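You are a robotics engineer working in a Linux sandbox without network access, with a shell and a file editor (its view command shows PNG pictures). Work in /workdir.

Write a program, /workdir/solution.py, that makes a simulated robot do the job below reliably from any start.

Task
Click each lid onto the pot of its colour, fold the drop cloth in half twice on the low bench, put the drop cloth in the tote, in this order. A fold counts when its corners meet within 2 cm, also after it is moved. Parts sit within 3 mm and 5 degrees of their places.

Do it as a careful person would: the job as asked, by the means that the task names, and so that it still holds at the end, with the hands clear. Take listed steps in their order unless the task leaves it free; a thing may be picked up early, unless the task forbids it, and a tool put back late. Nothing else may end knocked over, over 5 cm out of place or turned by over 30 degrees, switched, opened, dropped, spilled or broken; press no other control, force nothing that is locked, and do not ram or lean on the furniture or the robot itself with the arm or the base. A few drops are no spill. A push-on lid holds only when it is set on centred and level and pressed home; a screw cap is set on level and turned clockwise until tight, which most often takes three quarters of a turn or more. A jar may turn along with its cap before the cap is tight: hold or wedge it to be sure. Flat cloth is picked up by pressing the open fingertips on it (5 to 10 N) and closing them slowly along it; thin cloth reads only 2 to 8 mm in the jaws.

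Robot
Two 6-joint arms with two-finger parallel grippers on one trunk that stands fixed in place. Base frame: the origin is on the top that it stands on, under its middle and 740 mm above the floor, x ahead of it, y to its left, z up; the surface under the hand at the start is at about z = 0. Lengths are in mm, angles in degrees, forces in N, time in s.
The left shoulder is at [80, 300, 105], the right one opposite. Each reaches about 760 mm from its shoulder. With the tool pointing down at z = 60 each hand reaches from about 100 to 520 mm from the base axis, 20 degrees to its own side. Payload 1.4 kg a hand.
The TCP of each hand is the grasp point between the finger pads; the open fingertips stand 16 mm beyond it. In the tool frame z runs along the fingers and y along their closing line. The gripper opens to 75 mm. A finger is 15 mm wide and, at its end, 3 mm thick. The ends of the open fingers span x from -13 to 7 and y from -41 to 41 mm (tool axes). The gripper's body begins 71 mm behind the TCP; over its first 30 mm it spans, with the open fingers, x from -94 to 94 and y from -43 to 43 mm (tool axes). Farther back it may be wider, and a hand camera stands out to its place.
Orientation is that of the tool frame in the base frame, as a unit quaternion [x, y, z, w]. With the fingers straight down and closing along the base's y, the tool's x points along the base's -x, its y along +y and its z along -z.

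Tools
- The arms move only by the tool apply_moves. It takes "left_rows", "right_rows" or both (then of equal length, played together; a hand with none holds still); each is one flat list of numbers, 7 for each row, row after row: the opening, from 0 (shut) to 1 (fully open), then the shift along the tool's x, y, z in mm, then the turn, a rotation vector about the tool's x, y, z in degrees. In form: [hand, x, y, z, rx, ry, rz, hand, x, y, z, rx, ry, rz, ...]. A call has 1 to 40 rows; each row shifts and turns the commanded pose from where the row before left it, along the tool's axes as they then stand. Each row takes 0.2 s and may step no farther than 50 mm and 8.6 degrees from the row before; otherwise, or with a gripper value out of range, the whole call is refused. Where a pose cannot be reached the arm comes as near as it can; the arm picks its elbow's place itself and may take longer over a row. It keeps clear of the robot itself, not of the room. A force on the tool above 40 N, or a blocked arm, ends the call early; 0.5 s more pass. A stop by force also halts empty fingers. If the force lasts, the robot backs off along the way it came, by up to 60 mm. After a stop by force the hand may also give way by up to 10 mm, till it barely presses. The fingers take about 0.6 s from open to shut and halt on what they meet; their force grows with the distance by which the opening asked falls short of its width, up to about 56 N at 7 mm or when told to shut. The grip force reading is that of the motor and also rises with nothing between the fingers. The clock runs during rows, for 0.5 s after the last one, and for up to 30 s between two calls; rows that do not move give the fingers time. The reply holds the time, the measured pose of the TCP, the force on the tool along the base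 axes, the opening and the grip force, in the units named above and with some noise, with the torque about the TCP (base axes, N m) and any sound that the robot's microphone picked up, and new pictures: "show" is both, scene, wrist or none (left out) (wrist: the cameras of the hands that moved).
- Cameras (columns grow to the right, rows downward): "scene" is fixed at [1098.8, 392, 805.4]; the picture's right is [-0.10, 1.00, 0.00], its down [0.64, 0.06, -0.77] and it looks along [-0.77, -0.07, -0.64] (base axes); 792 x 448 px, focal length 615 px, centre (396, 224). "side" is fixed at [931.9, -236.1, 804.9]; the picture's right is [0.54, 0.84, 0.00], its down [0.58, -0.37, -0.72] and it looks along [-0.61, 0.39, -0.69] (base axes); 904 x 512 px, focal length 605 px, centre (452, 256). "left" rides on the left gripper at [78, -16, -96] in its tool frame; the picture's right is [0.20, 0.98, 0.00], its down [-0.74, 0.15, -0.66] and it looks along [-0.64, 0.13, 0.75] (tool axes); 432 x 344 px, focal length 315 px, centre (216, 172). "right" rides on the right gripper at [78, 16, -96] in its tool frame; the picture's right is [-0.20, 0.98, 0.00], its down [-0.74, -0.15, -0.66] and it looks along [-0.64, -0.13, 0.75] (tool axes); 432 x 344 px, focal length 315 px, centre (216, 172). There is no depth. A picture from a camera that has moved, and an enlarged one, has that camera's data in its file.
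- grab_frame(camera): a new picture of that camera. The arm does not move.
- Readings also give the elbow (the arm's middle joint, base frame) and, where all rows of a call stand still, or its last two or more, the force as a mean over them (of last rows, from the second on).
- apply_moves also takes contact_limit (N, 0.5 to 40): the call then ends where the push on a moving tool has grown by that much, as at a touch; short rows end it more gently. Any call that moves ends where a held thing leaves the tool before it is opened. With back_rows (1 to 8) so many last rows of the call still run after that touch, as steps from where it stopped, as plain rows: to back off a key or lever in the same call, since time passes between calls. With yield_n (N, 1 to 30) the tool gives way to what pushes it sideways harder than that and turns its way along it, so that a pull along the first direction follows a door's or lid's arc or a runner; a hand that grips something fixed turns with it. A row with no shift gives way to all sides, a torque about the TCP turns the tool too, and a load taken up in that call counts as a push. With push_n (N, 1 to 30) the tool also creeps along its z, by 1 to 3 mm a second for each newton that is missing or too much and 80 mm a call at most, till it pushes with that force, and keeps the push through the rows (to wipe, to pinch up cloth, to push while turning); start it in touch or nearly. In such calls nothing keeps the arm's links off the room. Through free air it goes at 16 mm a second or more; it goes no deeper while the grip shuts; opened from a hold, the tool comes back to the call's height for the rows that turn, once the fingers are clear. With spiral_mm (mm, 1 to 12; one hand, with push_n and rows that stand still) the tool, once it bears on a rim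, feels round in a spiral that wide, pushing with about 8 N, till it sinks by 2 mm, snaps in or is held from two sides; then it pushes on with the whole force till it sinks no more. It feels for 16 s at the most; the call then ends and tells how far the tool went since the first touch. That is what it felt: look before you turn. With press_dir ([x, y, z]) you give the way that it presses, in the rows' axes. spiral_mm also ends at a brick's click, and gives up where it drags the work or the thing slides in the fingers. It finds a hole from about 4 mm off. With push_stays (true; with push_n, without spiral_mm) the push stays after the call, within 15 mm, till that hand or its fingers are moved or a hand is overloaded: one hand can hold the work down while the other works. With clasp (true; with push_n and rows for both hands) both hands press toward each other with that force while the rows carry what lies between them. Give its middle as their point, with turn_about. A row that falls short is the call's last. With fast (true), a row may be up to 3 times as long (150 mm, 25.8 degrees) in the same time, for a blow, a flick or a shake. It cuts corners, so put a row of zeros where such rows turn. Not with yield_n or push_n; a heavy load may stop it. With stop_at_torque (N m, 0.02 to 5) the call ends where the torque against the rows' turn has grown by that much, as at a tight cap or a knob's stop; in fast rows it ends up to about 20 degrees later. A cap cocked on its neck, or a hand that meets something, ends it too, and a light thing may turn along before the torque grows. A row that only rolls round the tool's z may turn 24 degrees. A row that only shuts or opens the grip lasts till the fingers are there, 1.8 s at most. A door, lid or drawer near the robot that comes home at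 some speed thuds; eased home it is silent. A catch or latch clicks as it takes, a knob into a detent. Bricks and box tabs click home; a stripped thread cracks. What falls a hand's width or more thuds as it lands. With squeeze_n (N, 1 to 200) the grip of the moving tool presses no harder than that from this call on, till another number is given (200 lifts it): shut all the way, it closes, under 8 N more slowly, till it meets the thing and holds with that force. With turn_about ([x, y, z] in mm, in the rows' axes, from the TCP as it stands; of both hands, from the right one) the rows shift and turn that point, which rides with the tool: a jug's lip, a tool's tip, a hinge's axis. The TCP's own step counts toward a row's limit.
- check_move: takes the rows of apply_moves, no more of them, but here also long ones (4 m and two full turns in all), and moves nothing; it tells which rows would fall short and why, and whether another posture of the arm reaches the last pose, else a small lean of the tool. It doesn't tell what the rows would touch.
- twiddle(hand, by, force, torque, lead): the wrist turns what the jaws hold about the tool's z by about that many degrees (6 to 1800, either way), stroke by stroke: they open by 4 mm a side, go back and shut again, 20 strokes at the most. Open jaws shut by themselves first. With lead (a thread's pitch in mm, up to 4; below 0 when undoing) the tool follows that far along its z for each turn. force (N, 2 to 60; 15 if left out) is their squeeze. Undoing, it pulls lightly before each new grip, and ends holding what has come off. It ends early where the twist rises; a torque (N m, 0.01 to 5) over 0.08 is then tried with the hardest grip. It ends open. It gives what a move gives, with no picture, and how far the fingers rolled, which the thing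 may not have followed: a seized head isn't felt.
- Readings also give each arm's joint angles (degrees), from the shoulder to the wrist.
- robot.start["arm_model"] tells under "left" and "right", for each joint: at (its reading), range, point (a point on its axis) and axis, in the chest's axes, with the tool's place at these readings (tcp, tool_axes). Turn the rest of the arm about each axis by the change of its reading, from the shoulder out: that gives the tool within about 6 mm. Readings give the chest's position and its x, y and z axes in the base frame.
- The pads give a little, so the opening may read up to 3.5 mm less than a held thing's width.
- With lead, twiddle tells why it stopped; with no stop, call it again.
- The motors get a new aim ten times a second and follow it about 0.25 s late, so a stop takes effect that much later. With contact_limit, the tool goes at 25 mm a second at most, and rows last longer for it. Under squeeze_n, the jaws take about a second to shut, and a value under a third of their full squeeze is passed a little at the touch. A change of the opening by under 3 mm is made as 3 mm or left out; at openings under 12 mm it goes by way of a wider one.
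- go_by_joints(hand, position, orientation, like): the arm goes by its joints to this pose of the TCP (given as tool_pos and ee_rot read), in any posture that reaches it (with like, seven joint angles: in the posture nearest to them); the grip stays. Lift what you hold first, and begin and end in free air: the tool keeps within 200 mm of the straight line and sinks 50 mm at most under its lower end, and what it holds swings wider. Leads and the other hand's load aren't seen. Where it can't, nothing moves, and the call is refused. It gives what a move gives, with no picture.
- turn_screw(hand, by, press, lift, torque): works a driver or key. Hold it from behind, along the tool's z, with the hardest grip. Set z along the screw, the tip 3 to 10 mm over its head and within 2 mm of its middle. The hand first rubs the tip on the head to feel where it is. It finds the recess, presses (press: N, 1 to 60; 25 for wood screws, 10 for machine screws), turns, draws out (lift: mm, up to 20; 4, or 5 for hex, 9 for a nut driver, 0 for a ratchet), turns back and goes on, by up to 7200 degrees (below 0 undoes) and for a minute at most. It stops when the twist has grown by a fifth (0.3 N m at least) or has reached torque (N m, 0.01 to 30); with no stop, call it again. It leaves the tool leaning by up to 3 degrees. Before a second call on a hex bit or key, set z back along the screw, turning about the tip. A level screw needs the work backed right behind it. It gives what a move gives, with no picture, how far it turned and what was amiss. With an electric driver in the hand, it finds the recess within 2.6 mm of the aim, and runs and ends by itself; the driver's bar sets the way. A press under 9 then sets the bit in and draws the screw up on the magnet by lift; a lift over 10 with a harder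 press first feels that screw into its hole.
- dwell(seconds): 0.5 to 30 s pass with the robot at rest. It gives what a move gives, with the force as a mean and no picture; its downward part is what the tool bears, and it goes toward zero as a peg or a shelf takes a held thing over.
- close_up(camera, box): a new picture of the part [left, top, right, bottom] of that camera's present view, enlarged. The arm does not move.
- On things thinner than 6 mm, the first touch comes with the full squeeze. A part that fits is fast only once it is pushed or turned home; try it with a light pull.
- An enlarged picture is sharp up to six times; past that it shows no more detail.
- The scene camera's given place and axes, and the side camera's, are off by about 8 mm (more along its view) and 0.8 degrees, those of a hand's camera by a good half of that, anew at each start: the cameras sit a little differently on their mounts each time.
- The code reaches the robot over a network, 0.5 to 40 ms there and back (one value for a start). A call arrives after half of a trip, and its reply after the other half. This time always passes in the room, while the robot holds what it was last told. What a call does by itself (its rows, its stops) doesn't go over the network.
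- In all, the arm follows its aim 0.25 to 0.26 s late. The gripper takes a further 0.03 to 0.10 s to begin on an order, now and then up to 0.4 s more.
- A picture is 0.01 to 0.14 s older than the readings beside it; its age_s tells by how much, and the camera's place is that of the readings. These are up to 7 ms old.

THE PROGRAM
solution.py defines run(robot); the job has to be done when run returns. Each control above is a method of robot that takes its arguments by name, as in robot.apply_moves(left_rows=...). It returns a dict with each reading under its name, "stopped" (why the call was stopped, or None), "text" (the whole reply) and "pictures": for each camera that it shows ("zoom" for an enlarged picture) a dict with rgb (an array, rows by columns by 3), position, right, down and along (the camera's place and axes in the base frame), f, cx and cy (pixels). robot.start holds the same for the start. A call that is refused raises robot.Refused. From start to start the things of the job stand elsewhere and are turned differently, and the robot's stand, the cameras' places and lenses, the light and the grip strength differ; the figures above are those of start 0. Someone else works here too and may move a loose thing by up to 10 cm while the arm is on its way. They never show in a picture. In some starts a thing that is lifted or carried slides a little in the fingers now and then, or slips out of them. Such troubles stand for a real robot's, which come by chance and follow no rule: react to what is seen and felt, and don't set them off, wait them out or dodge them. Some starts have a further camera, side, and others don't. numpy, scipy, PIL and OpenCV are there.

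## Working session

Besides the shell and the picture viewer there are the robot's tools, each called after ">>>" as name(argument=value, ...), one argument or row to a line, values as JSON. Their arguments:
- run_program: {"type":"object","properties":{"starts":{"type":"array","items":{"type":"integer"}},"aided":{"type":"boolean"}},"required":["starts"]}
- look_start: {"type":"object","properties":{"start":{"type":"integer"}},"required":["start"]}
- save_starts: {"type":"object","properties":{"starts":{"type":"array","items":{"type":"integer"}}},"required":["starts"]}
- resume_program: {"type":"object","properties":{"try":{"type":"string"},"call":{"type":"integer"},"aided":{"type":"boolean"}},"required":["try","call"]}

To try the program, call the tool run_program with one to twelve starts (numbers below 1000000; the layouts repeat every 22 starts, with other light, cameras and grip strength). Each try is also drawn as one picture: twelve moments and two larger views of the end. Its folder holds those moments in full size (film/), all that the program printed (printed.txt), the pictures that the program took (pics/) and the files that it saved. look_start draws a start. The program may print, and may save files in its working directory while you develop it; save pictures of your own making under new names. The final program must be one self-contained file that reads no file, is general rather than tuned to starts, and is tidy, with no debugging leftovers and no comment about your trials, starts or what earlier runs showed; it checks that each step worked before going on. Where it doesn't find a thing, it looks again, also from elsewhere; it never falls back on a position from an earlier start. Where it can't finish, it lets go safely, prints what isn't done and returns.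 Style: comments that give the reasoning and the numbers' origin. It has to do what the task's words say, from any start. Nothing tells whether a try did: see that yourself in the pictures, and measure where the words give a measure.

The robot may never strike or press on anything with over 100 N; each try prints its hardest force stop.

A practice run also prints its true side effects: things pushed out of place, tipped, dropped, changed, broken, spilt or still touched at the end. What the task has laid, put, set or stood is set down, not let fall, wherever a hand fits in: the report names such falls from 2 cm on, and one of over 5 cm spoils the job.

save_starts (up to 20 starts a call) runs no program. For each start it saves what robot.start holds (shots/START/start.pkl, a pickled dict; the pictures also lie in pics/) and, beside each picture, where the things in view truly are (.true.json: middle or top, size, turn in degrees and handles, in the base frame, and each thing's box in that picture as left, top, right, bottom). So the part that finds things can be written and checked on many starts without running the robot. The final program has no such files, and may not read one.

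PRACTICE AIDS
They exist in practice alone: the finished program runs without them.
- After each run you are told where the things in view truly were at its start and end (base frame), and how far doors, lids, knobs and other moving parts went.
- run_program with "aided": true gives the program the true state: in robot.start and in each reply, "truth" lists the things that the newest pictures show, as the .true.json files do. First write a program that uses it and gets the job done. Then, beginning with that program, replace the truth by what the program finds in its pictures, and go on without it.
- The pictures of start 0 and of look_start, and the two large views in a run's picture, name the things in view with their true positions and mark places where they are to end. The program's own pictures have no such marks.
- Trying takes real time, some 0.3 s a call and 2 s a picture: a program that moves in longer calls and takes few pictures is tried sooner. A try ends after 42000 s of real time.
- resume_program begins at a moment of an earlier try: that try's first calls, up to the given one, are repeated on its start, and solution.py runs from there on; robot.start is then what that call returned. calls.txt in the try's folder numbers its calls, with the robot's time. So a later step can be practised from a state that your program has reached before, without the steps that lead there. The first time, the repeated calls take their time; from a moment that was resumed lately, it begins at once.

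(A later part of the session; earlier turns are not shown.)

>>> run_program(
  starts=[0,1,15,17,19,26,33,5],
  aided=true,
)

```text
start 0: the program ran to its end; ended at 182 s after 116 calls; force stops 0; side effects: drop cloth is still touched; picture: runs/040_start0/film.png
truly, at the start (base frame, mm): pot lid middle [405.0, -89.0, 19.0], turned 90.0 degrees; pot lid middle [483.0, -112.0, 19.0], turned 87.0 degrees; pot lid middle [245.0, -89.0, 19.0], turned 90.0 degrees; pot lid middle [325.0, -89.0, 19.0], turned 90.0 degrees; drop cloth middle [383.0, 276.0, 29.0], its own corners [[292.0, 377.0, 1.0], [366.0, 292.0, 1.0], [316.0, 182.0, 6.0], [492.0, 251.0, 2.0]], 16% lying open; low bench top [200.0, 330.0, 0.0], turned 90.0 degrees; tote top [348.0, 734.0, 4.0], turned 92.0 degrees; paint pot board middle [365.0, -35.0, 9.0], turned 90.0 degrees; paint pot strip middle [365.0, 1.0, 33.0], turned 90.0 degrees
truly, at the end (base frame, mm): pot lid middle [405.0, -89.0, 19.0], turned 90.0 degrees; pot lid middle [483.0, -112.0, 19.0], turned 87.0 degrees; pot lid middle [245.0, -89.0, 19.0], turned 90.0 degrees; pot lid middle [325.0, -89.0, 19.0], turned 90.0 degrees; drop cloth middle [463.0, 280.0, 27.0], its own corners [[408.0, 57.0, 7.0], [439.0, 115.0, 1.0], [426.0, 460.0, 137.0], [361.0, 377.0, 1.0]], 23% lying open; low bench top [200.0, 330.0, 0.0], turned 90.0 degrees; tote top [348.0, 734.0, 4.0], turned 92.0 degrees; paint pot strip middle [365.0, 1.0, 33.0], turned 90.0 degrees; paint pot board middle [365.0, -35.0, 9.0], turned 90.0 degrees; tote middle [348.0, 734.0, 30.0], turned 92.0 degrees
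saved state after own call 39
saved diag after own call 88

start 1: the program ran to its end; ended at 108 s after 53 calls; force stops 0; side effects: none; picture: runs/040_start1/film.png
truly, at the start (base frame, mm): pot lid middle [505.0, -539.0, 19.0], turned 90.0 degrees; pot lid middle [585.0, -539.0, 19.0], turned 90.0 degrees; pot lid middle [345.0, -539.0, 19.0], turned 90.0 degrees; pot lid middle [425.0, -539.0, 19.0], turned 90.0 degrees; drop cloth middle [443.0, -222.0, 27.0], its own corners [[358.0, -126.0, 1.0], [416.0, -224.0, 1.0], [367.0, -324.0, 6.0], [522.0, -225.0, 1.0]], 15% lying open; low bench top [300.0, -120.0, 0.0], turned 90.0 degrees; tote top [486.0, 257.0, 4.0], turned 76.0 degrees; tote middle [486.0, 257.0, 30.0], turned 76.0 degrees; paint pot board middle [465.0, -485.0, 9.0], turned 90.0 degrees; paint pot strip middle [465.0, -449.0, 33.0], turned 90.0 degrees
truly, at the end (base frame, mm): pot lid middle [505.0, -539.0, 19.0], turned 90.0 degrees; pot lid middle [585.0, -539.0, 19.0], turned 90.0 degrees; pot lid middle [345.0, -539.0, 19.0], turned 90.0 degrees; pot lid middle [425.0, -539.0, 19.0], turned 90.0 degrees; drop cloth middle [443.0, -222.0, 27.0], its own corners [[358.0, -126.0, 1.0], [416.0, -224.0, 1.0], [367.0, -324.0, 6.0], [522.0, -225.0, 1.0]], 15% lying open; low bench top [300.0, -120.0, 0.0], turned 90.0 degrees; tote top [486.0, 257.0, 4.0], turned 76.0 degrees; paint pot strip middle [465.0, -449.0, 33.0], turned 90.0 degrees; paint pot board middle [465.0, -485.0, 9.0], turned 90.0 degrees; wax tin middle [-290.0, -360.0, 175.0], turned -90.0 degrees; small spray bottle middle [-240.0, -700.0, 272.0], turned -90.0 degrees
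saved state after own call 47

start 15: the program ran to its end; ended at 237 s after 152 calls; force stops 0; side effects: drop cloth is still touched; picture: runs/040_start15/film.png
truly, at the start (base frame, mm): pot lid middle [405.0, -89.0, 19.0], turned 90.0 degrees; pot lid middle [485.0, -89.0, 19.0], turned 90.0 degrees; pot lid middle [227.0, -71.0, 19.0], turned 104.0 degrees; pot lid middle [307.0, -112.0, 19.0], turned -93.0 degrees; drop cloth middle [413.0, 250.0, 28.0], its own corners [[326.0, 339.0, 1.0], [392.0, 256.0, 1.0], [340.0, 167.0, 1.0], [493.0, 242.0, 14.0]], 15% lying open; low bench top [200.0, 330.0, 0.0], turned 90.0 degrees; tote top [416.0, 680.0, 4.0], turned 79.0 degrees; paint pot board middle [365.0, -35.0, 9.0], turned 90.0 degrees; paint pot strip middle [365.0, 1.0, 33.0], turned 90.0 degrees; tote middle [416.0, 680.0, 30.0], turned 79.0 degrees
truly, at the end (base frame, mm): pot lid middle [405.0, -89.0, 19.0], turned 90.0 degrees; pot lid middle [485.0, -89.0, 19.0], turned 90.0 degrees; pot lid middle [227.0, -71.0, 19.0], turned 104.0 degrees; pot lid middle [307.0, -112.0, 19.0], turned -93.0 degrees; drop cloth middle [336.0, 190.0, 380.0], its own corners [[346.0, -22.0, 185.0], [305.0, -39.0, 474.0], [322.0, 357.0, 485.0], [324.0, 414.0, 297.0]], 17% lying open; low bench top [200.0, 330.0, 0.0], turned 90.0 degrees; tote top [416.0, 680.0, 4.0], turned 79.0 degrees
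saved state after own call 50
saved diag after own call 101
saved flap1 after own call 134
saved long after own call 140

start 17: the program ran to its end; ended at 252 s after 142 calls; force stops 0; side effects: drop cloth is still touched; picture: runs/040_start17/film.png
truly, at the start (base frame, mm): pot lid middle [428.0, -139.0, 19.0], turned -176.0 degrees; pot lid middle [510.0, -170.0, 14.0], turned -101.0 degrees; pot lid middle [245.0, -139.0, 19.0], turned 90.0 degrees; pot lid middle [325.0, -139.0, 19.0], turned 90.0 degrees; drop cloth middle [365.0, 275.0, 27.0], its own corners [[297.0, 402.0, 3.0], [343.0, 276.0, 1.0], [294.0, 160.0, 2.0], [469.0, 260.0, 1.0]], 16% lying open; low bench top [200.0, 280.0, 0.0], turned 90.0 degrees; tote top [380.0, 607.0, 4.0], turned 80.0 degrees; paint pot board middle [365.0, -85.0, 9.0], turned 90.0 degrees; paint pot strip middle [365.0, -49.0, 33.0], turned 90.0 degrees; tote middle [380.0, 607.0, 30.0], turned 80.0 degrees
truly, at the end (base frame, mm): pot lid middle [428.0, -139.0, 19.0], turned -176.0 degrees; pot lid middle [510.0, -170.0, 14.0], turned -101.0 degrees; pot lid middle [245.0, -139.0, 19.0], turned 90.0 degrees; pot lid middle [325.0, -139.0, 19.0], turned 90.0 degrees; drop cloth middle [350.0, 180.0, 315.0], its own corners [[335.0, -63.0, 143.0], [318.0, -57.0, 434.0], [328.0, 400.0, 440.0], [344.0, 429.0, 157.0]], 8% lying open; low bench top [200.0, 280.0, 0.0], turned 90.0 degrees; tote top [380.0, 607.0, 4.0], turned 80.0 degrees; paint pot strip middle [365.0, -49.0, 33.0], turned 90.0 degrees
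saved state after own call 50
saved diag after own call 94
saved flap1 after own call 126
saved long after own call 130

start 19: the program ran to its end; ended at 213 s after 125 calls; force stops 0; side effects: drop cloth is still touched; picture: runs/040_start19/film.png
truly, at the start (base frame, mm): pot lid middle [409.0, -248.0, 19.0], turned 120.0 degrees; pot lid middle [485.0, -239.0, 19.0], turned 90.0 degrees; pot lid middle [245.0, -239.0, 19.0], turned 90.0 degrees; pot lid middle [320.0, -264.0, 19.0], turned -15.0 degrees; drop cloth middle [352.0, 167.0, 27.0], its own corners [[292.0, 277.0, 1.0], [335.0, 172.0, 1.0], [292.0, 75.0, 1.0], [402.0, 119.0, 53.0]], 15% lying open; low bench top [200.0, 180.0, 0.0], turned 90.0 degrees; tote top [400.0, 551.0, 4.0], turned 109.0 degrees; paint pot board middle [365.0, -185.0, 9.0], turned 90.0 degrees; paint pot strip middle [365.0, -149.0, 33.0], turned 90.0 degrees; tote middle [400.0, 551.0, 30.0], turned 109.0 degrees
truly, at the end (base frame, mm): pot lid middle [409.0, -248.0, 19.0], turned 120.0 degrees; pot lid middle [485.0, -239.0, 19.0], turned 90.0 degrees; pot lid middle [245.0, -239.0, 19.0], turned 90.0 degrees; pot lid middle [320.0, -264.0, 19.0], turned -15.0 degrees; drop cloth middle [562.0, 82.0, 33.0], its own corners [[609.0, 241.0, 120.0], [397.0, 197.0, 1.0], [529.0, -61.0, 17.0], [462.0, 22.0, 2.0]], 33% lying open; low bench top [200.0, 180.0, 0.0], turned 90.0 degrees; tote top [400.0, 551.0, 4.0], turned 109.0 degrees; paint pot strip middle [365.0, -149.0, 33.0], turned 90.0 degrees; paint pot board middle [365.0, -185.0, 9.0], turned 90.0 degrees; tote middle [400.0, 551.0, 30.0], turned 109.0 degrees
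saved state after own call 48
saved diag after own call 97

start 26: the program ran to its end; ended at 243 s after 146 calls; force stops 0; side effects: drop cloth is still touched; picture: runs/040_start26/film.png
truly, at the start (base frame, mm): pot lid middle [443.0, -173.0, 19.0], turned 68.0 degrees; pot lid middle [553.0, -191.0, 19.0], turned 103.0 degrees; pot lid middle [295.0, -189.0, 19.0], turned 90.0 degrees; pot lid middle [365.0, -215.0, 19.0], turned -74.0 degrees; drop cloth middle [460.0, 177.0, 26.0], its own corners [[374.0, 268.0, 1.0], [449.0, 180.0, 1.0], [391.0, 42.0, 1.0], [525.0, 179.0, 1.0]], 17% lying open; low bench top [250.0, 230.0, 0.0], turned 90.0 degrees; tote top [398.0, 597.0, 4.0], turned 105.0 degrees; paint pot board middle [415.0, -135.0, 9.0], turned 90.0 degrees; paint pot strip middle [415.0, -99.0, 33.0], turned 90.0 degrees; tote middle [398.0, 597.0, 30.0], turned 105.0 degrees
truly, at the end (base frame, mm): pot lid middle [443.0, -173.0, 19.0], turned 68.0 degrees; pot lid middle [553.0, -191.0, 19.0], turned 103.0 degrees; pot lid middle [295.0, -189.0, 19.0], turned 90.0 degrees; pot lid middle [365.0, -215.0, 19.0], turned -74.0 degrees; drop cloth middle [354.0, 181.0, 281.0], its own corners [[315.0, -42.0, 95.0], [322.0, -57.0, 429.0], [329.0, 395.0, 443.0], [363.0, 301.0, 149.0]], 11% lying open; low bench top [250.0, 230.0, 0.0], turned 90.0 degrees; tote top [398.0, 597.0, 4.0], turned 105.0 degrees; paint pot strip middle [415.0, -99.0, 33.0], turned 90.0 degrees
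saved state after own call 49
saved diag after own call 95
saved flap1 after own call 130
saved long after own call 134

start 33: the program ran to its end; ended at 238 s after 148 calls; force stops 0; side effects: drop cloth is still touched; picture: runs/040_start33/film.png
truly, at the start (base frame, mm): pot lid middle [455.0, -189.0, 19.0], turned 90.0 degrees; pot lid middle [559.0, -176.0, 19.0], turned 25.0 degrees; pot lid middle [285.0, -186.0, 19.0], turned 28.0 degrees; pot lid middle [375.0, -189.0, 19.0], turned 90.0 degrees; drop cloth middle [388.0, 212.0, 31.0], its own corners [[333.0, 333.0, 1.0], [369.0, 225.0, 1.0], [303.0, 134.0, 1.0], [454.0, 202.0, 34.0]], 14% lying open; low bench top [250.0, 230.0, 0.0], turned 90.0 degrees; tote top [390.0, 640.0, 4.0], turned 82.0 degrees; paint pot board middle [415.0, -135.0, 9.0], turned 90.0 degrees; paint pot strip middle [415.0, -99.0, 33.0], turned 90.0 degrees; tote middle [390.0, 640.0, 30.0], turned 82.0 degrees
truly, at the end (base frame, mm): pot lid middle [455.0, -189.0, 19.0], turned 90.0 degrees; pot lid middle [559.0, -176.0, 19.0], turned 25.0 degrees; pot lid middle [285.0, -186.0, 19.0], turned 28.0 degrees; pot lid middle [375.0, -189.0, 19.0], turned 90.0 degrees; drop cloth middle [357.0, 184.0, 331.0], its own corners [[330.0, -36.0, 148.0], [326.0, -49.0, 432.0], [320.0, 388.0, 415.0], [344.0, 439.0, 205.0]], 10% lying open; low bench top [250.0, 230.0, 0.0], turned 90.0 degrees; tote top [390.0, 640.0, 4.0], turned 82.0 degrees; paint pot strip middle [415.0, -99.0, 33.0], turned 90.0 degrees
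saved state after own call 49
saved diag after own call 100
saved flap1 after own call 132
saved long after own call 136

start 5: the program ran to its end; ended at 247 s after 140 calls; force stops 0; side effects: drop cloth is still touched; picture: runs/040_start5/film.png
truly, at the start (base frame, mm): pot lid middle [505.0, -539.0, 19.0], turned 90.0 degrees; pot lid middle [586.0, -557.0, 19.0], turned 135.0 degrees; pot lid middle [345.0, -539.0, 19.0], turned 90.0 degrees; pot lid middle [421.0, -521.0, 19.0], turned -107.0 degrees; drop cloth middle [438.0, -233.0, 30.0], its own corners [[352.0, -122.0, 1.0], [426.0, -219.0, 1.0], [387.0, -317.0, 6.0], [508.0, -224.0, 25.0]], 15% lying open; low bench top [300.0, -120.0, 0.0], turned 90.0 degrees; tote top [507.0, 243.0, 4.0], turned 88.0 degrees; tote middle [507.0, 243.0, 30.0], turned 88.0 degrees; paint pot board middle [465.0, -485.0, 9.0], turned 90.0 degrees; paint pot strip middle [465.0, -449.0, 33.0], turned 90.0 degrees
truly, at the end (base frame, mm): pot lid middle [505.0, -539.0, 19.0], turned 90.0 degrees; pot lid middle [586.0, -557.0, 19.0], turned 135.0 degrees; pot lid middle [345.0, -539.0, 19.0], turned 90.0 degrees; pot lid middle [421.0, -521.0, 19.0], turned -107.0 degrees; drop cloth middle [613.0, -148.0, 39.0], its own corners [[635.0, -269.0, 124.0], [526.0, -205.0, 1.0], [576.0, 120.0, 10.0], [499.0, -73.0, 2.0]], 23% lying open; low bench top [300.0, -120.0, 0.0], turned 90.0 degrees; tote top [507.0, 243.0, 4.0], turned 88.0 degrees; paint pot strip middle [465.0, -449.0, 33.0], turned 90.0 degrees; paint pot board middle [465.0, -485.0, 9.0], turned 90.0 degrees; tote middle [507.0, 243.0, 30.0], turned 88.0 degrees
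saved state after own call 50
saved diag after own call 112
```

```bash
cd /workdir; sh dev/nt.sh 040 '##|TROUBLE|!' 200 | cut -c1-200; cd dev; python3 ks.py 040 '(diag|long).* F' 6
```

```text
== 040_start0
64: ## end t=105 [[292, 377, 1], [366, 292, 1], [314, 184, 17], [497, 250, 1]] sides [112.7 120.9 195.2 241.2] open 0.16 [('left', 2, 26, 1.8, 56.0)]
81: ## tail 510 t=136 [[164, 120, 1], [268, 182, 1], [301, 349, 290], [413, 352, 53]] sides [121.1 335.4 262.1 344.3] open 0.19 [('left', 2, 30, 1.8, 55.8), ('right', 0, 36, 2.4, 56.0)]
90: ## diag 501 t=148 [[323, -54, 407], [358, 75, 338], [321, 444, 407], [379, 338, 223]] sides [150.4 377.2 220.1 436.6] open 0.18 [('left', 2, 32, 1.8, 55.7), ('right', 0, 21, 2.4, 55.7)]
95: ## diag fore t=155 [[328, -55, 410], [373, 47, 313], [321, 404, 414], [397, 334, 212]] sides [147.8 374.6 226.9 441.9] open 0.18 [('left', 2, 32, 1.8, 56.1), ('right', 0, 20, 2.4, 55.8)]
99: ## diag vert t=160 [[326, -64, 407], [360, 41, 315], [321, 402, 414], [372, 330, 212]] sides [143.7 376.4 220.4 442. ] open 0.17 [('left', 2, 32, 1.8, 55.8), ('right', 0, 20, 2.4, 55.7)]
114: TROUBLE no corner of the cloth lies flat
116: ## trouble t=182 [[408, 57, 7], [439, 115, 1], [426, 460, 137], [361, 377, 1]] sides [ 66.  371.1 172.1 323.5] open 0.23 [('left', 2, 28, 1.8, 55.5)]
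== 040_start1
51: TROUBLE the right hand's camera cannot get at the cloth
53: ## trouble t=107 [[358, -126, 1], [416, -224, 1], [367, -324, 6], [522, -225, 1]] sides [113.9 111.5 184.  191.6] open 0.15 []
== 040_start15
75: ## end t=125 [[325, 341, 1], [392, 256, 1], [356, 147, 1], [492, 240, 4]] sides [108.2 114.8 164.8 195.2] open 0.15 [('left', 2, 4, 2.6, 51.9)]
94: ## tail 496 t=162 [[269, 106, 25], [312, 155, 19], [323, 360, 287], [374, 314, 80]] sides [ 65.5 337.6 218.1 239.4] open 0.15 [('left', 2, 10, 2.4, 50.5), ('right', 0, 25, 4.0, 9.0)]
103: ## diag 500 t=174 [[317, -58, 430], [328, 122, 239], [337, 450, 409], [309, 286, 374]] sides [262.7 369.5 170.  348.6] open 0.19 [('left', 2, 14, 2.6, 51.4), ('right', 0, 29, 4.0, 9.5)]
108: ## diag fore t=181 [[322, -54, 426], [338, 64, 196], [340, 413, 409], [308, 235, 349]] sides [259.  408.9 190.5 299.4] open 0.17 [('left', 2, 13, 2.4, 51.2), ('right', 0, 27, 3.7, 8.3)]
112: ## diag vert t=185 [[316, -62, 442], [329, 48, 211], [339, 405, 411], [305, 223, 361]] sides [256.2 409.3 191.8 296.5] open 0.17 [('left', 2, 13, 2.4, 51.8), ('right', 0, 29, 3.7, 8.6)]
134: ## flap1 t=217 [[410, 79, 18], [351, 149, 2], [463, 452, 118], [428, 301, 33]] sides [ 92.9 343.2 176.8 223.2] open 0.26 [('left', 2, 6, 2.4, 51.3), ('right', 1, 23, 2.2, 46.5)]
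142: ## long 432 t=228 [[341, -2, 134], [309, -34, 423], [335, 402, 419], [352, 324, 233]] sides [292.5 436.8 202.4 340.9] open 0.10 [('left', 2, 13, 2.6, 51.7), ('right', 1, 28, 2.2, 46.8)]
147: ## long fore t=234 [[384, -14, 119], [312, -29, 408], [335, 364, 411], [408, 450, 226]] sides [298.2 393.7 216.7 476.8] open 0.18 [('left', 2, 12, 2.4, 50.9), ('right', 1, 28, 2.2, 46.7)]
148:    ! 235.30 None ["right hand out of reach, approached as far as the arm can: row 3 (row 3: the arm can't take that pose from this posture; short by 13.0 mm and 2.0 degr"]
150: TROUBLE the cloth could not be shaken out
152: ## trouble t=237 [[346, -22, 185], [305, -39, 474], [322, 357, 485], [324, 414, 297]] sides [292.4 396.5 196.5 450.7] open 0.17 [('left', 2, 15, 2.4, 51.2), ('right', 1, 28, 2.2, 46.8)]
== 040_start17
70: ## end t=142 [[297, 402, 3], [343, 276, 1], [303, 163, 15], [469, 260, 1]] sides [134.1 120.7 192.8 223.1] open 0.15 [('left', 2, 20, 2.2, 60.3)]
86: ## tail 515 t=172 [[354, 153, 1], [398, 235, 2], [398, 338, 362], [480, 295, 87]] sides [ 93.1 374.4 290.2 208.4] open 0.16 [('left', 2, 19, 1.9, 60.1), ('right', 0, 44, 1.9, 60.1)]
96: ## diag 540 t=186 [[316, -87, 391], [365, 37, 413], [331, 484, 431], [339, 297, 244]] sides [135.1 448.7 264.6 411.8] open 0.17 [('left', 2, 18, 1.9, 59.7), ('right', 0, 52, 1.9, 60.0)]
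101: ## diag fore t=192 [[305, -83, 386], [297, 119, 118], [330, 447, 423], [316, 290, 200]] sides [335.7 449.1 273.1 416.9] open 0.18 [('left', 2, 17, 1.9, 59.9), ('right', 0, 54, 1.9, 59.9)]
105: ## diag vert t=198 [[302, -88, 399], [340, 105, 123], [325, 437, 433], [337, 281, 206]] sides [338.9 454.5 275.7 417.9] open 0.10 [('left', 2, 18, 1.9, 59.8), ('right', 0, 54, 1.9, 60.3)]
126: ## flap1 t=229 [[402, 38, 2], [271, 104, 7], [486, 446, 135], [393, 286, 4]] sides [146.8 423.8 226.7 248.2] open 0.46 [('left', 2, 18, 1.9, 59.7), ('right', 1, 17, 1.9, 59.8)]
132: ## long 458 t=238 [[345, -58, 142], [322, -53, 433], [326, 405, 438], [324, 422, 156]] sides [292.  458.  282.5 480.7] open 0.08 [('left', 2, 19, 1.9, 60.1), ('right', 1, 15, 1.9, 59.7)]
137: ## long fore t=245 [[377, -86, 150], [321, -55, 437], [330, 368, 434], [387, 404, 155]] sides [294.1 423.1 287.  490.1] open 0.20 [('left', 2, 18, 1.9, 59.8), ('right', 1, 14, 1.9, 59.5)]
141: ## long vert t=251 [[342, -88, 147], [321, -65, 436], [324, 365, 442], [321, 401, 161]] sides [290.7 430.1 283.3 489.7] open 0.17 [('left', 2, 19, 1.9, 59.9), ('right', 1, 14, 1.9, 59.8)]
== 040_start19
72: ## end t=135 [[311, 270, 1], [330, 162, 1], [292, 75, 1], [395, 112, 45]] sides [109.7  94.9 118.  184.3] open 0.14 [('left', 0, 3, 3.3, 47.3)]
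90: ## tail 441 t=167 [[387, 268, 189], [346, 188, 1], [318, -81, 13], [284, 191, 1]] sides [208.4 270.7 274.4 227.8] open 0.22 [('left', 0, 3, 3.3, 46.6), ('right', 2, 27, 3.0, 55.7)]
99: ## diag 446 t=180 [[347, 423, 425], [344, 341, 198], [318, -34, 420], [346, 179, 267]] sides [241.4 436.6 263.7 290.7] open 0.11 [('left', 0, 2, 3.3, 47.0), ('right', 2, 24, 3.0, 55.9)]
104: ## diag fore t=187 [[348, 375, 418], [300, 317, 152], [327, -30, 409], [329, 156, 232]] sides [276.4 432.7 256.8 288. ] open 0.15 [('left', 0, 2, 3.3, 46.9), ('right', 2, 23, 3.0, 55.3)]
108: ## diag vert t=191 [[344, 376, 426], [350, 298, 155], [316, -45, 427], [327, 142, 252]] sides [282.1 439.1 256.3 292.1] open 0.10 [('left', 0, 2, 3.3, 46.5), ('right', 2, 24, 3.0, 55.4)]
123: TROUBLE no corner of the cloth lies flat
125: ## trouble t=213 [[609, 241, 120], [397, 197, 1], [529, -61, 17], [462, 22, 2]] sides [247.1 290.2 107.7 289. ] open 0.33 [('left', 0, 4, 3.3, 46.0)]
== 040_start26
70: ## end t=131 [[374, 268, 1], [449, 180, 1], [409, 42, 18], [525, 179, 1]] sides [115.6 144.7 180.3 175.3] open 0.16 [('left', 2, 20, 1.6, 58.7)]
87: ## tail 582 t=161 [[214, -17, 1], [292, 213, 1], [342, 268, 368], [338, 267, 49]] sides [242.9 374.5 319.  313.6] open 0.17 [('left', 2, 20, 1.6, 58.9), ('right', 0, 18, 3.5, 53.9)]
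97: ## diag 569 t=175 [[327, -63, 418], [348, 118, 238], [343, 501, 440], [356, 288, 212]] sides [256.1 433.  312.3 408. ] open 0.13 [('left', 2, 21, 1.6, 59.2), ('right', 0, 12, 3.5, 53.6)]
102: ## diag fore t=182 [[335, -61, 415], [352, 80, 200], [338, 460, 431], [277, 279, 185]] sides [257.7 444.9 311.4 414.6] open 0.19 [('left', 2, 21, 1.6, 59.0), ('right', 0, 11, 3.5, 53.1)]
106: ## diag vert t=186 [[328, -72, 421], [360, 66, 206], [337, 451, 433], [345, 266, 177]] sides [257.5 447.5 316.  417.2] open 0.12 [('left', 2, 21, 1.6, 58.6), ('right', 0, 11, 3.5, 53.5)]
130: ## flap1 t=221 [[483, 48, 2], [448, 70, 2], [534, 443, 138], [366, 269, 2]] sides [ 41.3 406.2 277.5 250.1] open 0.38 [('left', 2, 23, 1.2, 59.1), ('right', 1, 11, 1.2, 59.1)]
136: ## long 453 t=229 [[376, -67, 130], [322, -51, 435], [328, 401, 444], [317, 113, 301]] sides [310.2 452.1 321.7 255.2] open 0.12 [('left', 2, 21, 1.6, 58.9), ('right', 1, 13, 0.8, 58.7)]
141: ## long fore t=236 [[395, -66, 100], [328, -53, 429], [331, 361, 442], [413, 304, 121]] sides [336.  414.2 336.2 371. ] open 0.20 [('left', 2, 20, 1.2, 59.0), ('right', 1, 12, 0.8, 58.9)]
145: ## long vert t=241 [[301, -67, 99], [323, -61, 432], [326, 356, 444], [390, 286, 122]] sides [333.8 417.2 335.7 364.8] open 0.12 [('left', 2, 21, 1.2, 59.2), ('right', 1, 12, 0.8, 58.3)]
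== 040_start33
75: ## end t=130 [[333, 333, 1], [369, 225, 1], [306, 123, 8], [452, 197, 39]] sides [113.8 120.1 166.6 184.7] open 0.14 [('left', 2, 24, 2.0, 59.1)]
91: ## tail 496 t=159 [[261, 39, 17], [322, 58, 3], [326, 281, 283], [326, 289, 75]] sides [ 65.4 358.  208.2 264.7] open 0.20 [('left', 2, 23, 2.0, 59.1), ('right', 0, 18, 2.3, 59.1)]
102: ## diag 537 t=174 [[338, -70, 419], [369, 47, 449], [333, 489, 414], [335, 324, 313]] sides [124.7 444.8 193.5 408. ] open 0.18 [('left', 2, 19, 2.0, 59.4), ('right', 0, 29, 2.0, 58.9)]
107: ## diag fore t=180 [[337, -72, 410], [297, 106, 163], [341, 452, 408], [321, 308, 275]] sides [307.1 426.2 197.  403.6] open 0.19 [('left', 2, 19, 2.0, 59.4), ('right', 0, 33, 2.0, 59.1)]
111: ## diag vert t=185 [[329, -83, 415], [345, 91, 161], [333, 443, 408], [339, 294, 273]] sides [308.3 430.2 201.2 403. ] open 0.14 [('left', 2, 19, 2.0, 59.3), ('right', 0, 34, 2.0, 59.1)]
132: ## flap1 t=217 [[482, -5, 12], [337, 79, 1], [546, 387, 126], [440, 254, 14]] sides [167.9 392.6 203.6 262.4] open 0.36 [('left', 2, 21, 2.0, 59.1), ('right', 1, 13, 2.0, 59.2)]
138: ## long 436 t=225 [[360, -37, 142], [327, -44, 425], [323, 393, 418], [344, 443, 220]] sides [285.  437.1 205.3 486.6] open 0.11 [('left', 2, 20, 2.0, 59.2), ('right', 1, 14, 2.0, 59.0)]
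143: ## long fore t=232 [[408, -49, 146], [332, -44, 426], [322, 358, 418], [362, 425, 211]] sides [290.2 402.2 221.2 480.6] open 0.16 [('left', 2, 19, 2.0, 59.1), ('right', 1, 14, 2.0, 59.2)]
147: ## long vert t=237 [[348, -66, 149], [328, -52, 432], [314, 349, 417], [310, 398, 208]] sides [284.1 401.5 214.7 469.3] open 0.14 [('left', 2, 19, 2.0, 58.4), ('right', 1, 14, 2.0, 58.7)]
== 040_start5
76: ## end t=143 [[367, -118, 1], [426, -219, 1], [387, -317, 6], [511, -226, 24]] sides [117.  105.6 154.9 181.5] open 0.13 [('right', 0, 7, 2.2, 37.6)]
102: ## tail 446 t=196 [[383, -242, 158], [325, -128, 13], [237, 46, 15], [280, -70, 1]] sides [193.4 195.  124.5 254.6] open 0.29 [('left', 2, 19, 1.9, 52.9), ('right', 0, 8, 2.2, 37.1)]
114: ## diag 506 t=213 [[350, -482, 416], [321, -295, 305], [325, 33, 435], [345, -210, 230]] sides [219.4 352.8 318.5 329.6] open 0.15 [('left', 2, 18, 1.9, 53.3), ('right', 0, 4, 2.2, 37.2)]
119: ## diag fore t=220 [[355, -445, 415], [356, -295, 254], [332, 32, 428], [399, -187, 195]] sides [220.  371.2 326.7 341.9] open 0.15 [('left', 2, 17, 1.9, 53.1), ('right', 0, 4, 2.2, 37.5)]
123: ## diag vert t=224 [[353, -437, 415], [345, -292, 251], [329, 40, 442], [358, -173, 200]] sides [219.1 383.4 323.7 340.5] open 0.14 [('left', 2, 17, 1.9, 53.1), ('right', 0, 5, 2.2, 36.4)]
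138: TROUBLE no corner of the cloth lies flat
140: ## trouble t=247 [[635, -269, 124], [526, -205, 1], [576, 120, 10], [499, -73, 2]] sides [176.4 328.9 207.9 267.9] open 0.23 [('right', 0, 14, 2.2, 36.7)]
32
```

View /workdir/view/a.png

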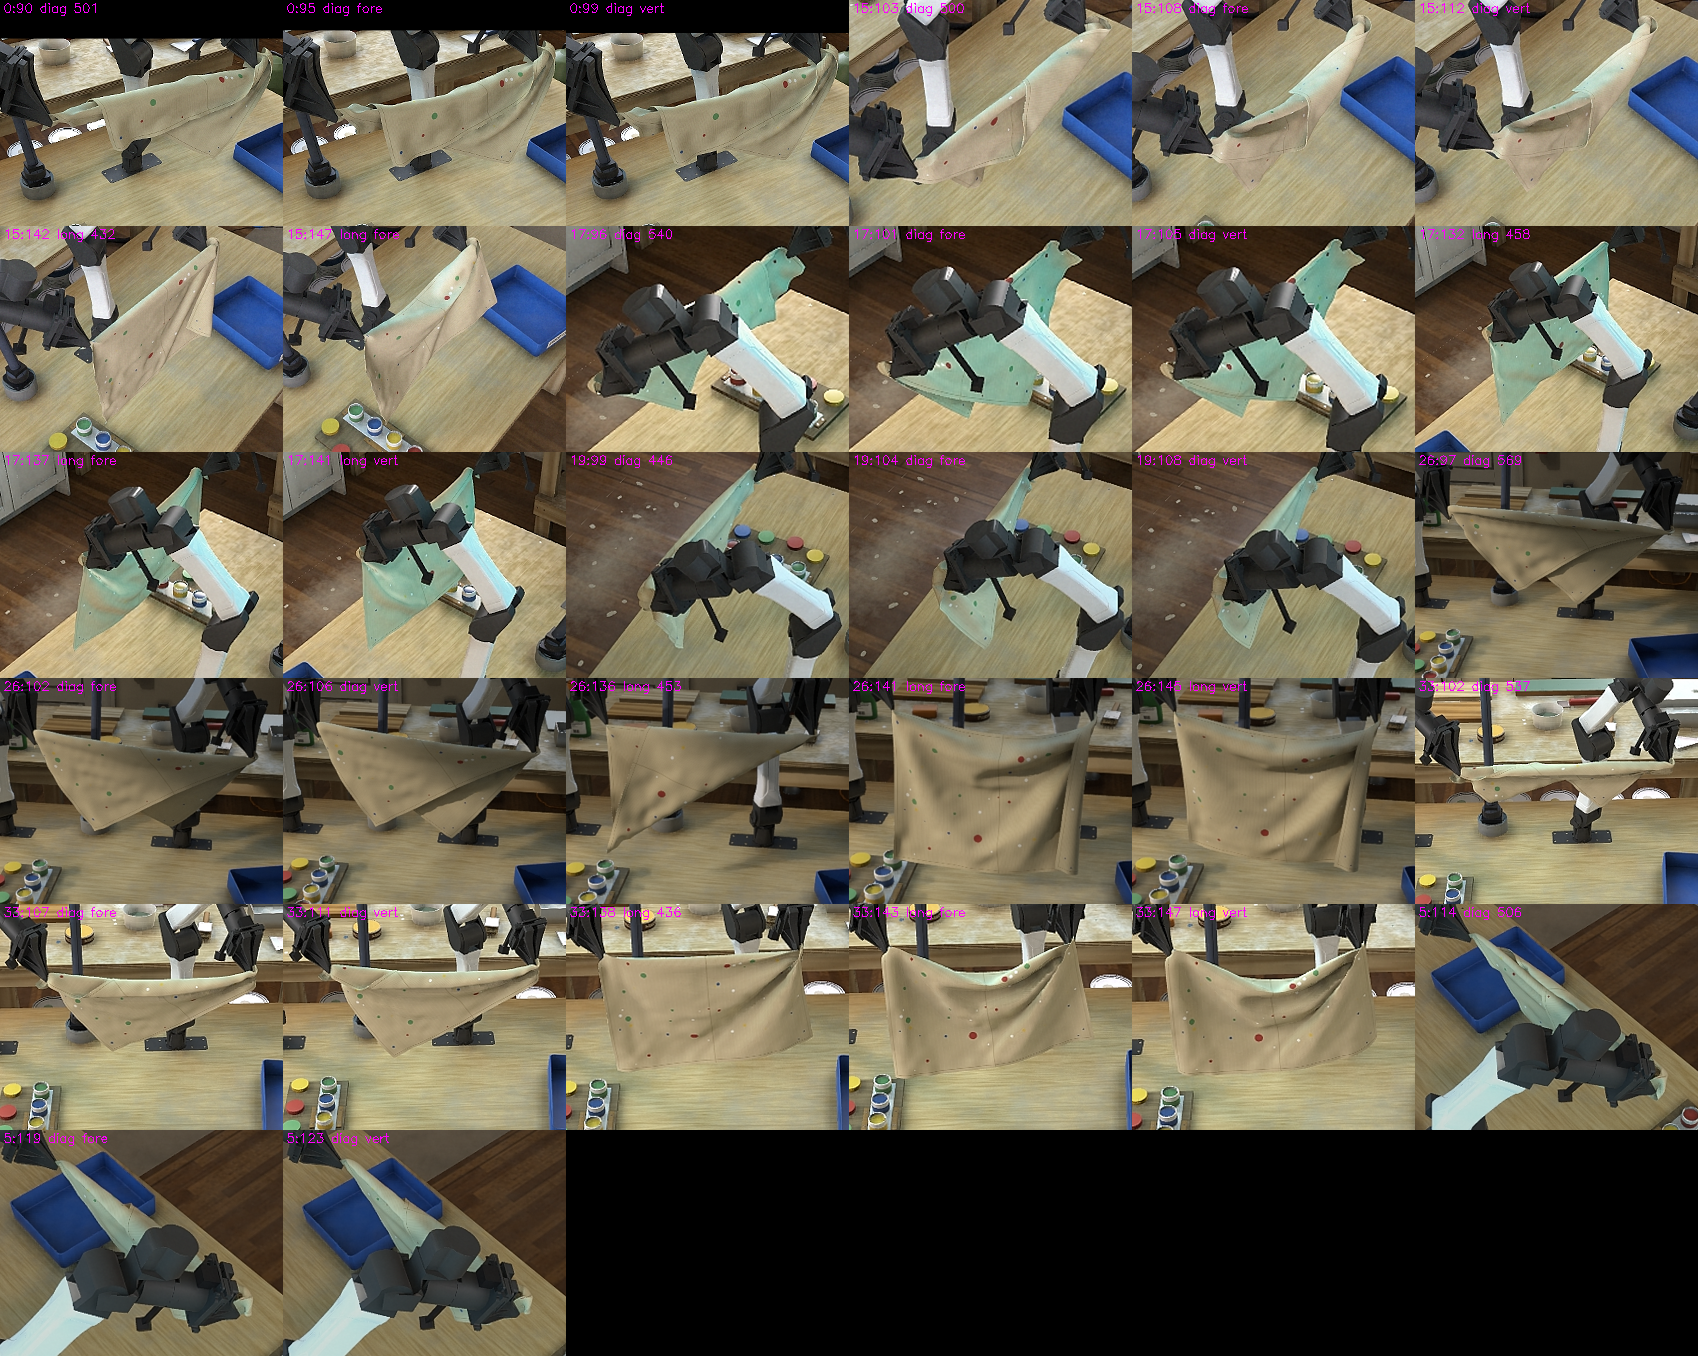

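```bash
cd /workdir/dev; python3 land.py 040 flaps; python3 at.py 040 ': flaps' 5; python3 - <<'EOF'
import numpy as np
def q(ax,a):
    v=np.zeros(4);v[0]=np.cos(np.radians(a)/2);v[1+ax]=np.sin(np.radians(a)/2);return v
def mul(*qs):
    r=np.array([1.,0,0,0])
    for b in qs:
        a=r;r=np.r_[a[0]*b[0]-a[1:]@b[1:],a[0]*b[1:]+b[0]*a[1:]+np.cross(a[1:],b[1:])]
    return r
inv=lambda a:a*[1,-1,-1,-1]
for name,c,lean in (('long',mul(q(1,90),q(2,45)),55),('longlay',mul(q(1,150),q(2,45)),5),('short',mul(q(1,90),q(2,-90),q(1,180),q(2,45)),70),('shortlay',mul(q(1,135),q(2,-90),q(1,180),q(2,45)),30)):
    print(name,[(r,int(2*np.degrees(np.arccos(mul(inv(mul(q(2,45),q(1,-lean),q(2,r))),c)[0])))) for r in (-100,-50,0,50,100)])
EOF
```

```text
040/0:104 [250.0, 166.9] 0 [[189, -210, 120], [213, -69, 1], [111, 195, 1], [175, 291, 136]]
040/15:117 [270.0, 161.0] 0 [[194, -198, 143], [85, -51, 3], [163, 112, 58], [192, 291, 118]]
040/17:110 [290.0, 114.9] 0 [[179, -235, 104], [-22, -12, 1], [113, 161, 3], [195, 330, 135]]
040/19:113 [370.0, 38.1] -10 [[190, -210, 129], [88, -3, 2], [0, 162, 1], [199, 241, 120]]
040/26:111 [330.0, 85.5] 0 [[188, -194, 120], [106, -27, 1], [49, 175, 2], [203, 356, 136]]
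040/33:116 [310.0, 89.1] -10 [[208, -216, 136], [41, -19, 1], [138, 170, 1], [179, 333, 127]]
040/5:128 [390.0, -22.1] 10 [[190, -188, 143], [86, 52, 2], [117, 183, 1], [197, 284, 126]]
14
long [(-100, 128), (-50, 125), (0, 133), (50, 149), (100, 171)]
longlay [(-100, 160), (-50, 154), (0, 153), (50, 157), (100, 165)]
short [(-100, 137), (-50, 183), (0, 228), (50, 271), (100, 305)]
shortlay [(-100, 162), (-50, 210), (0, 258), (50, 303), (100, 329)]
```

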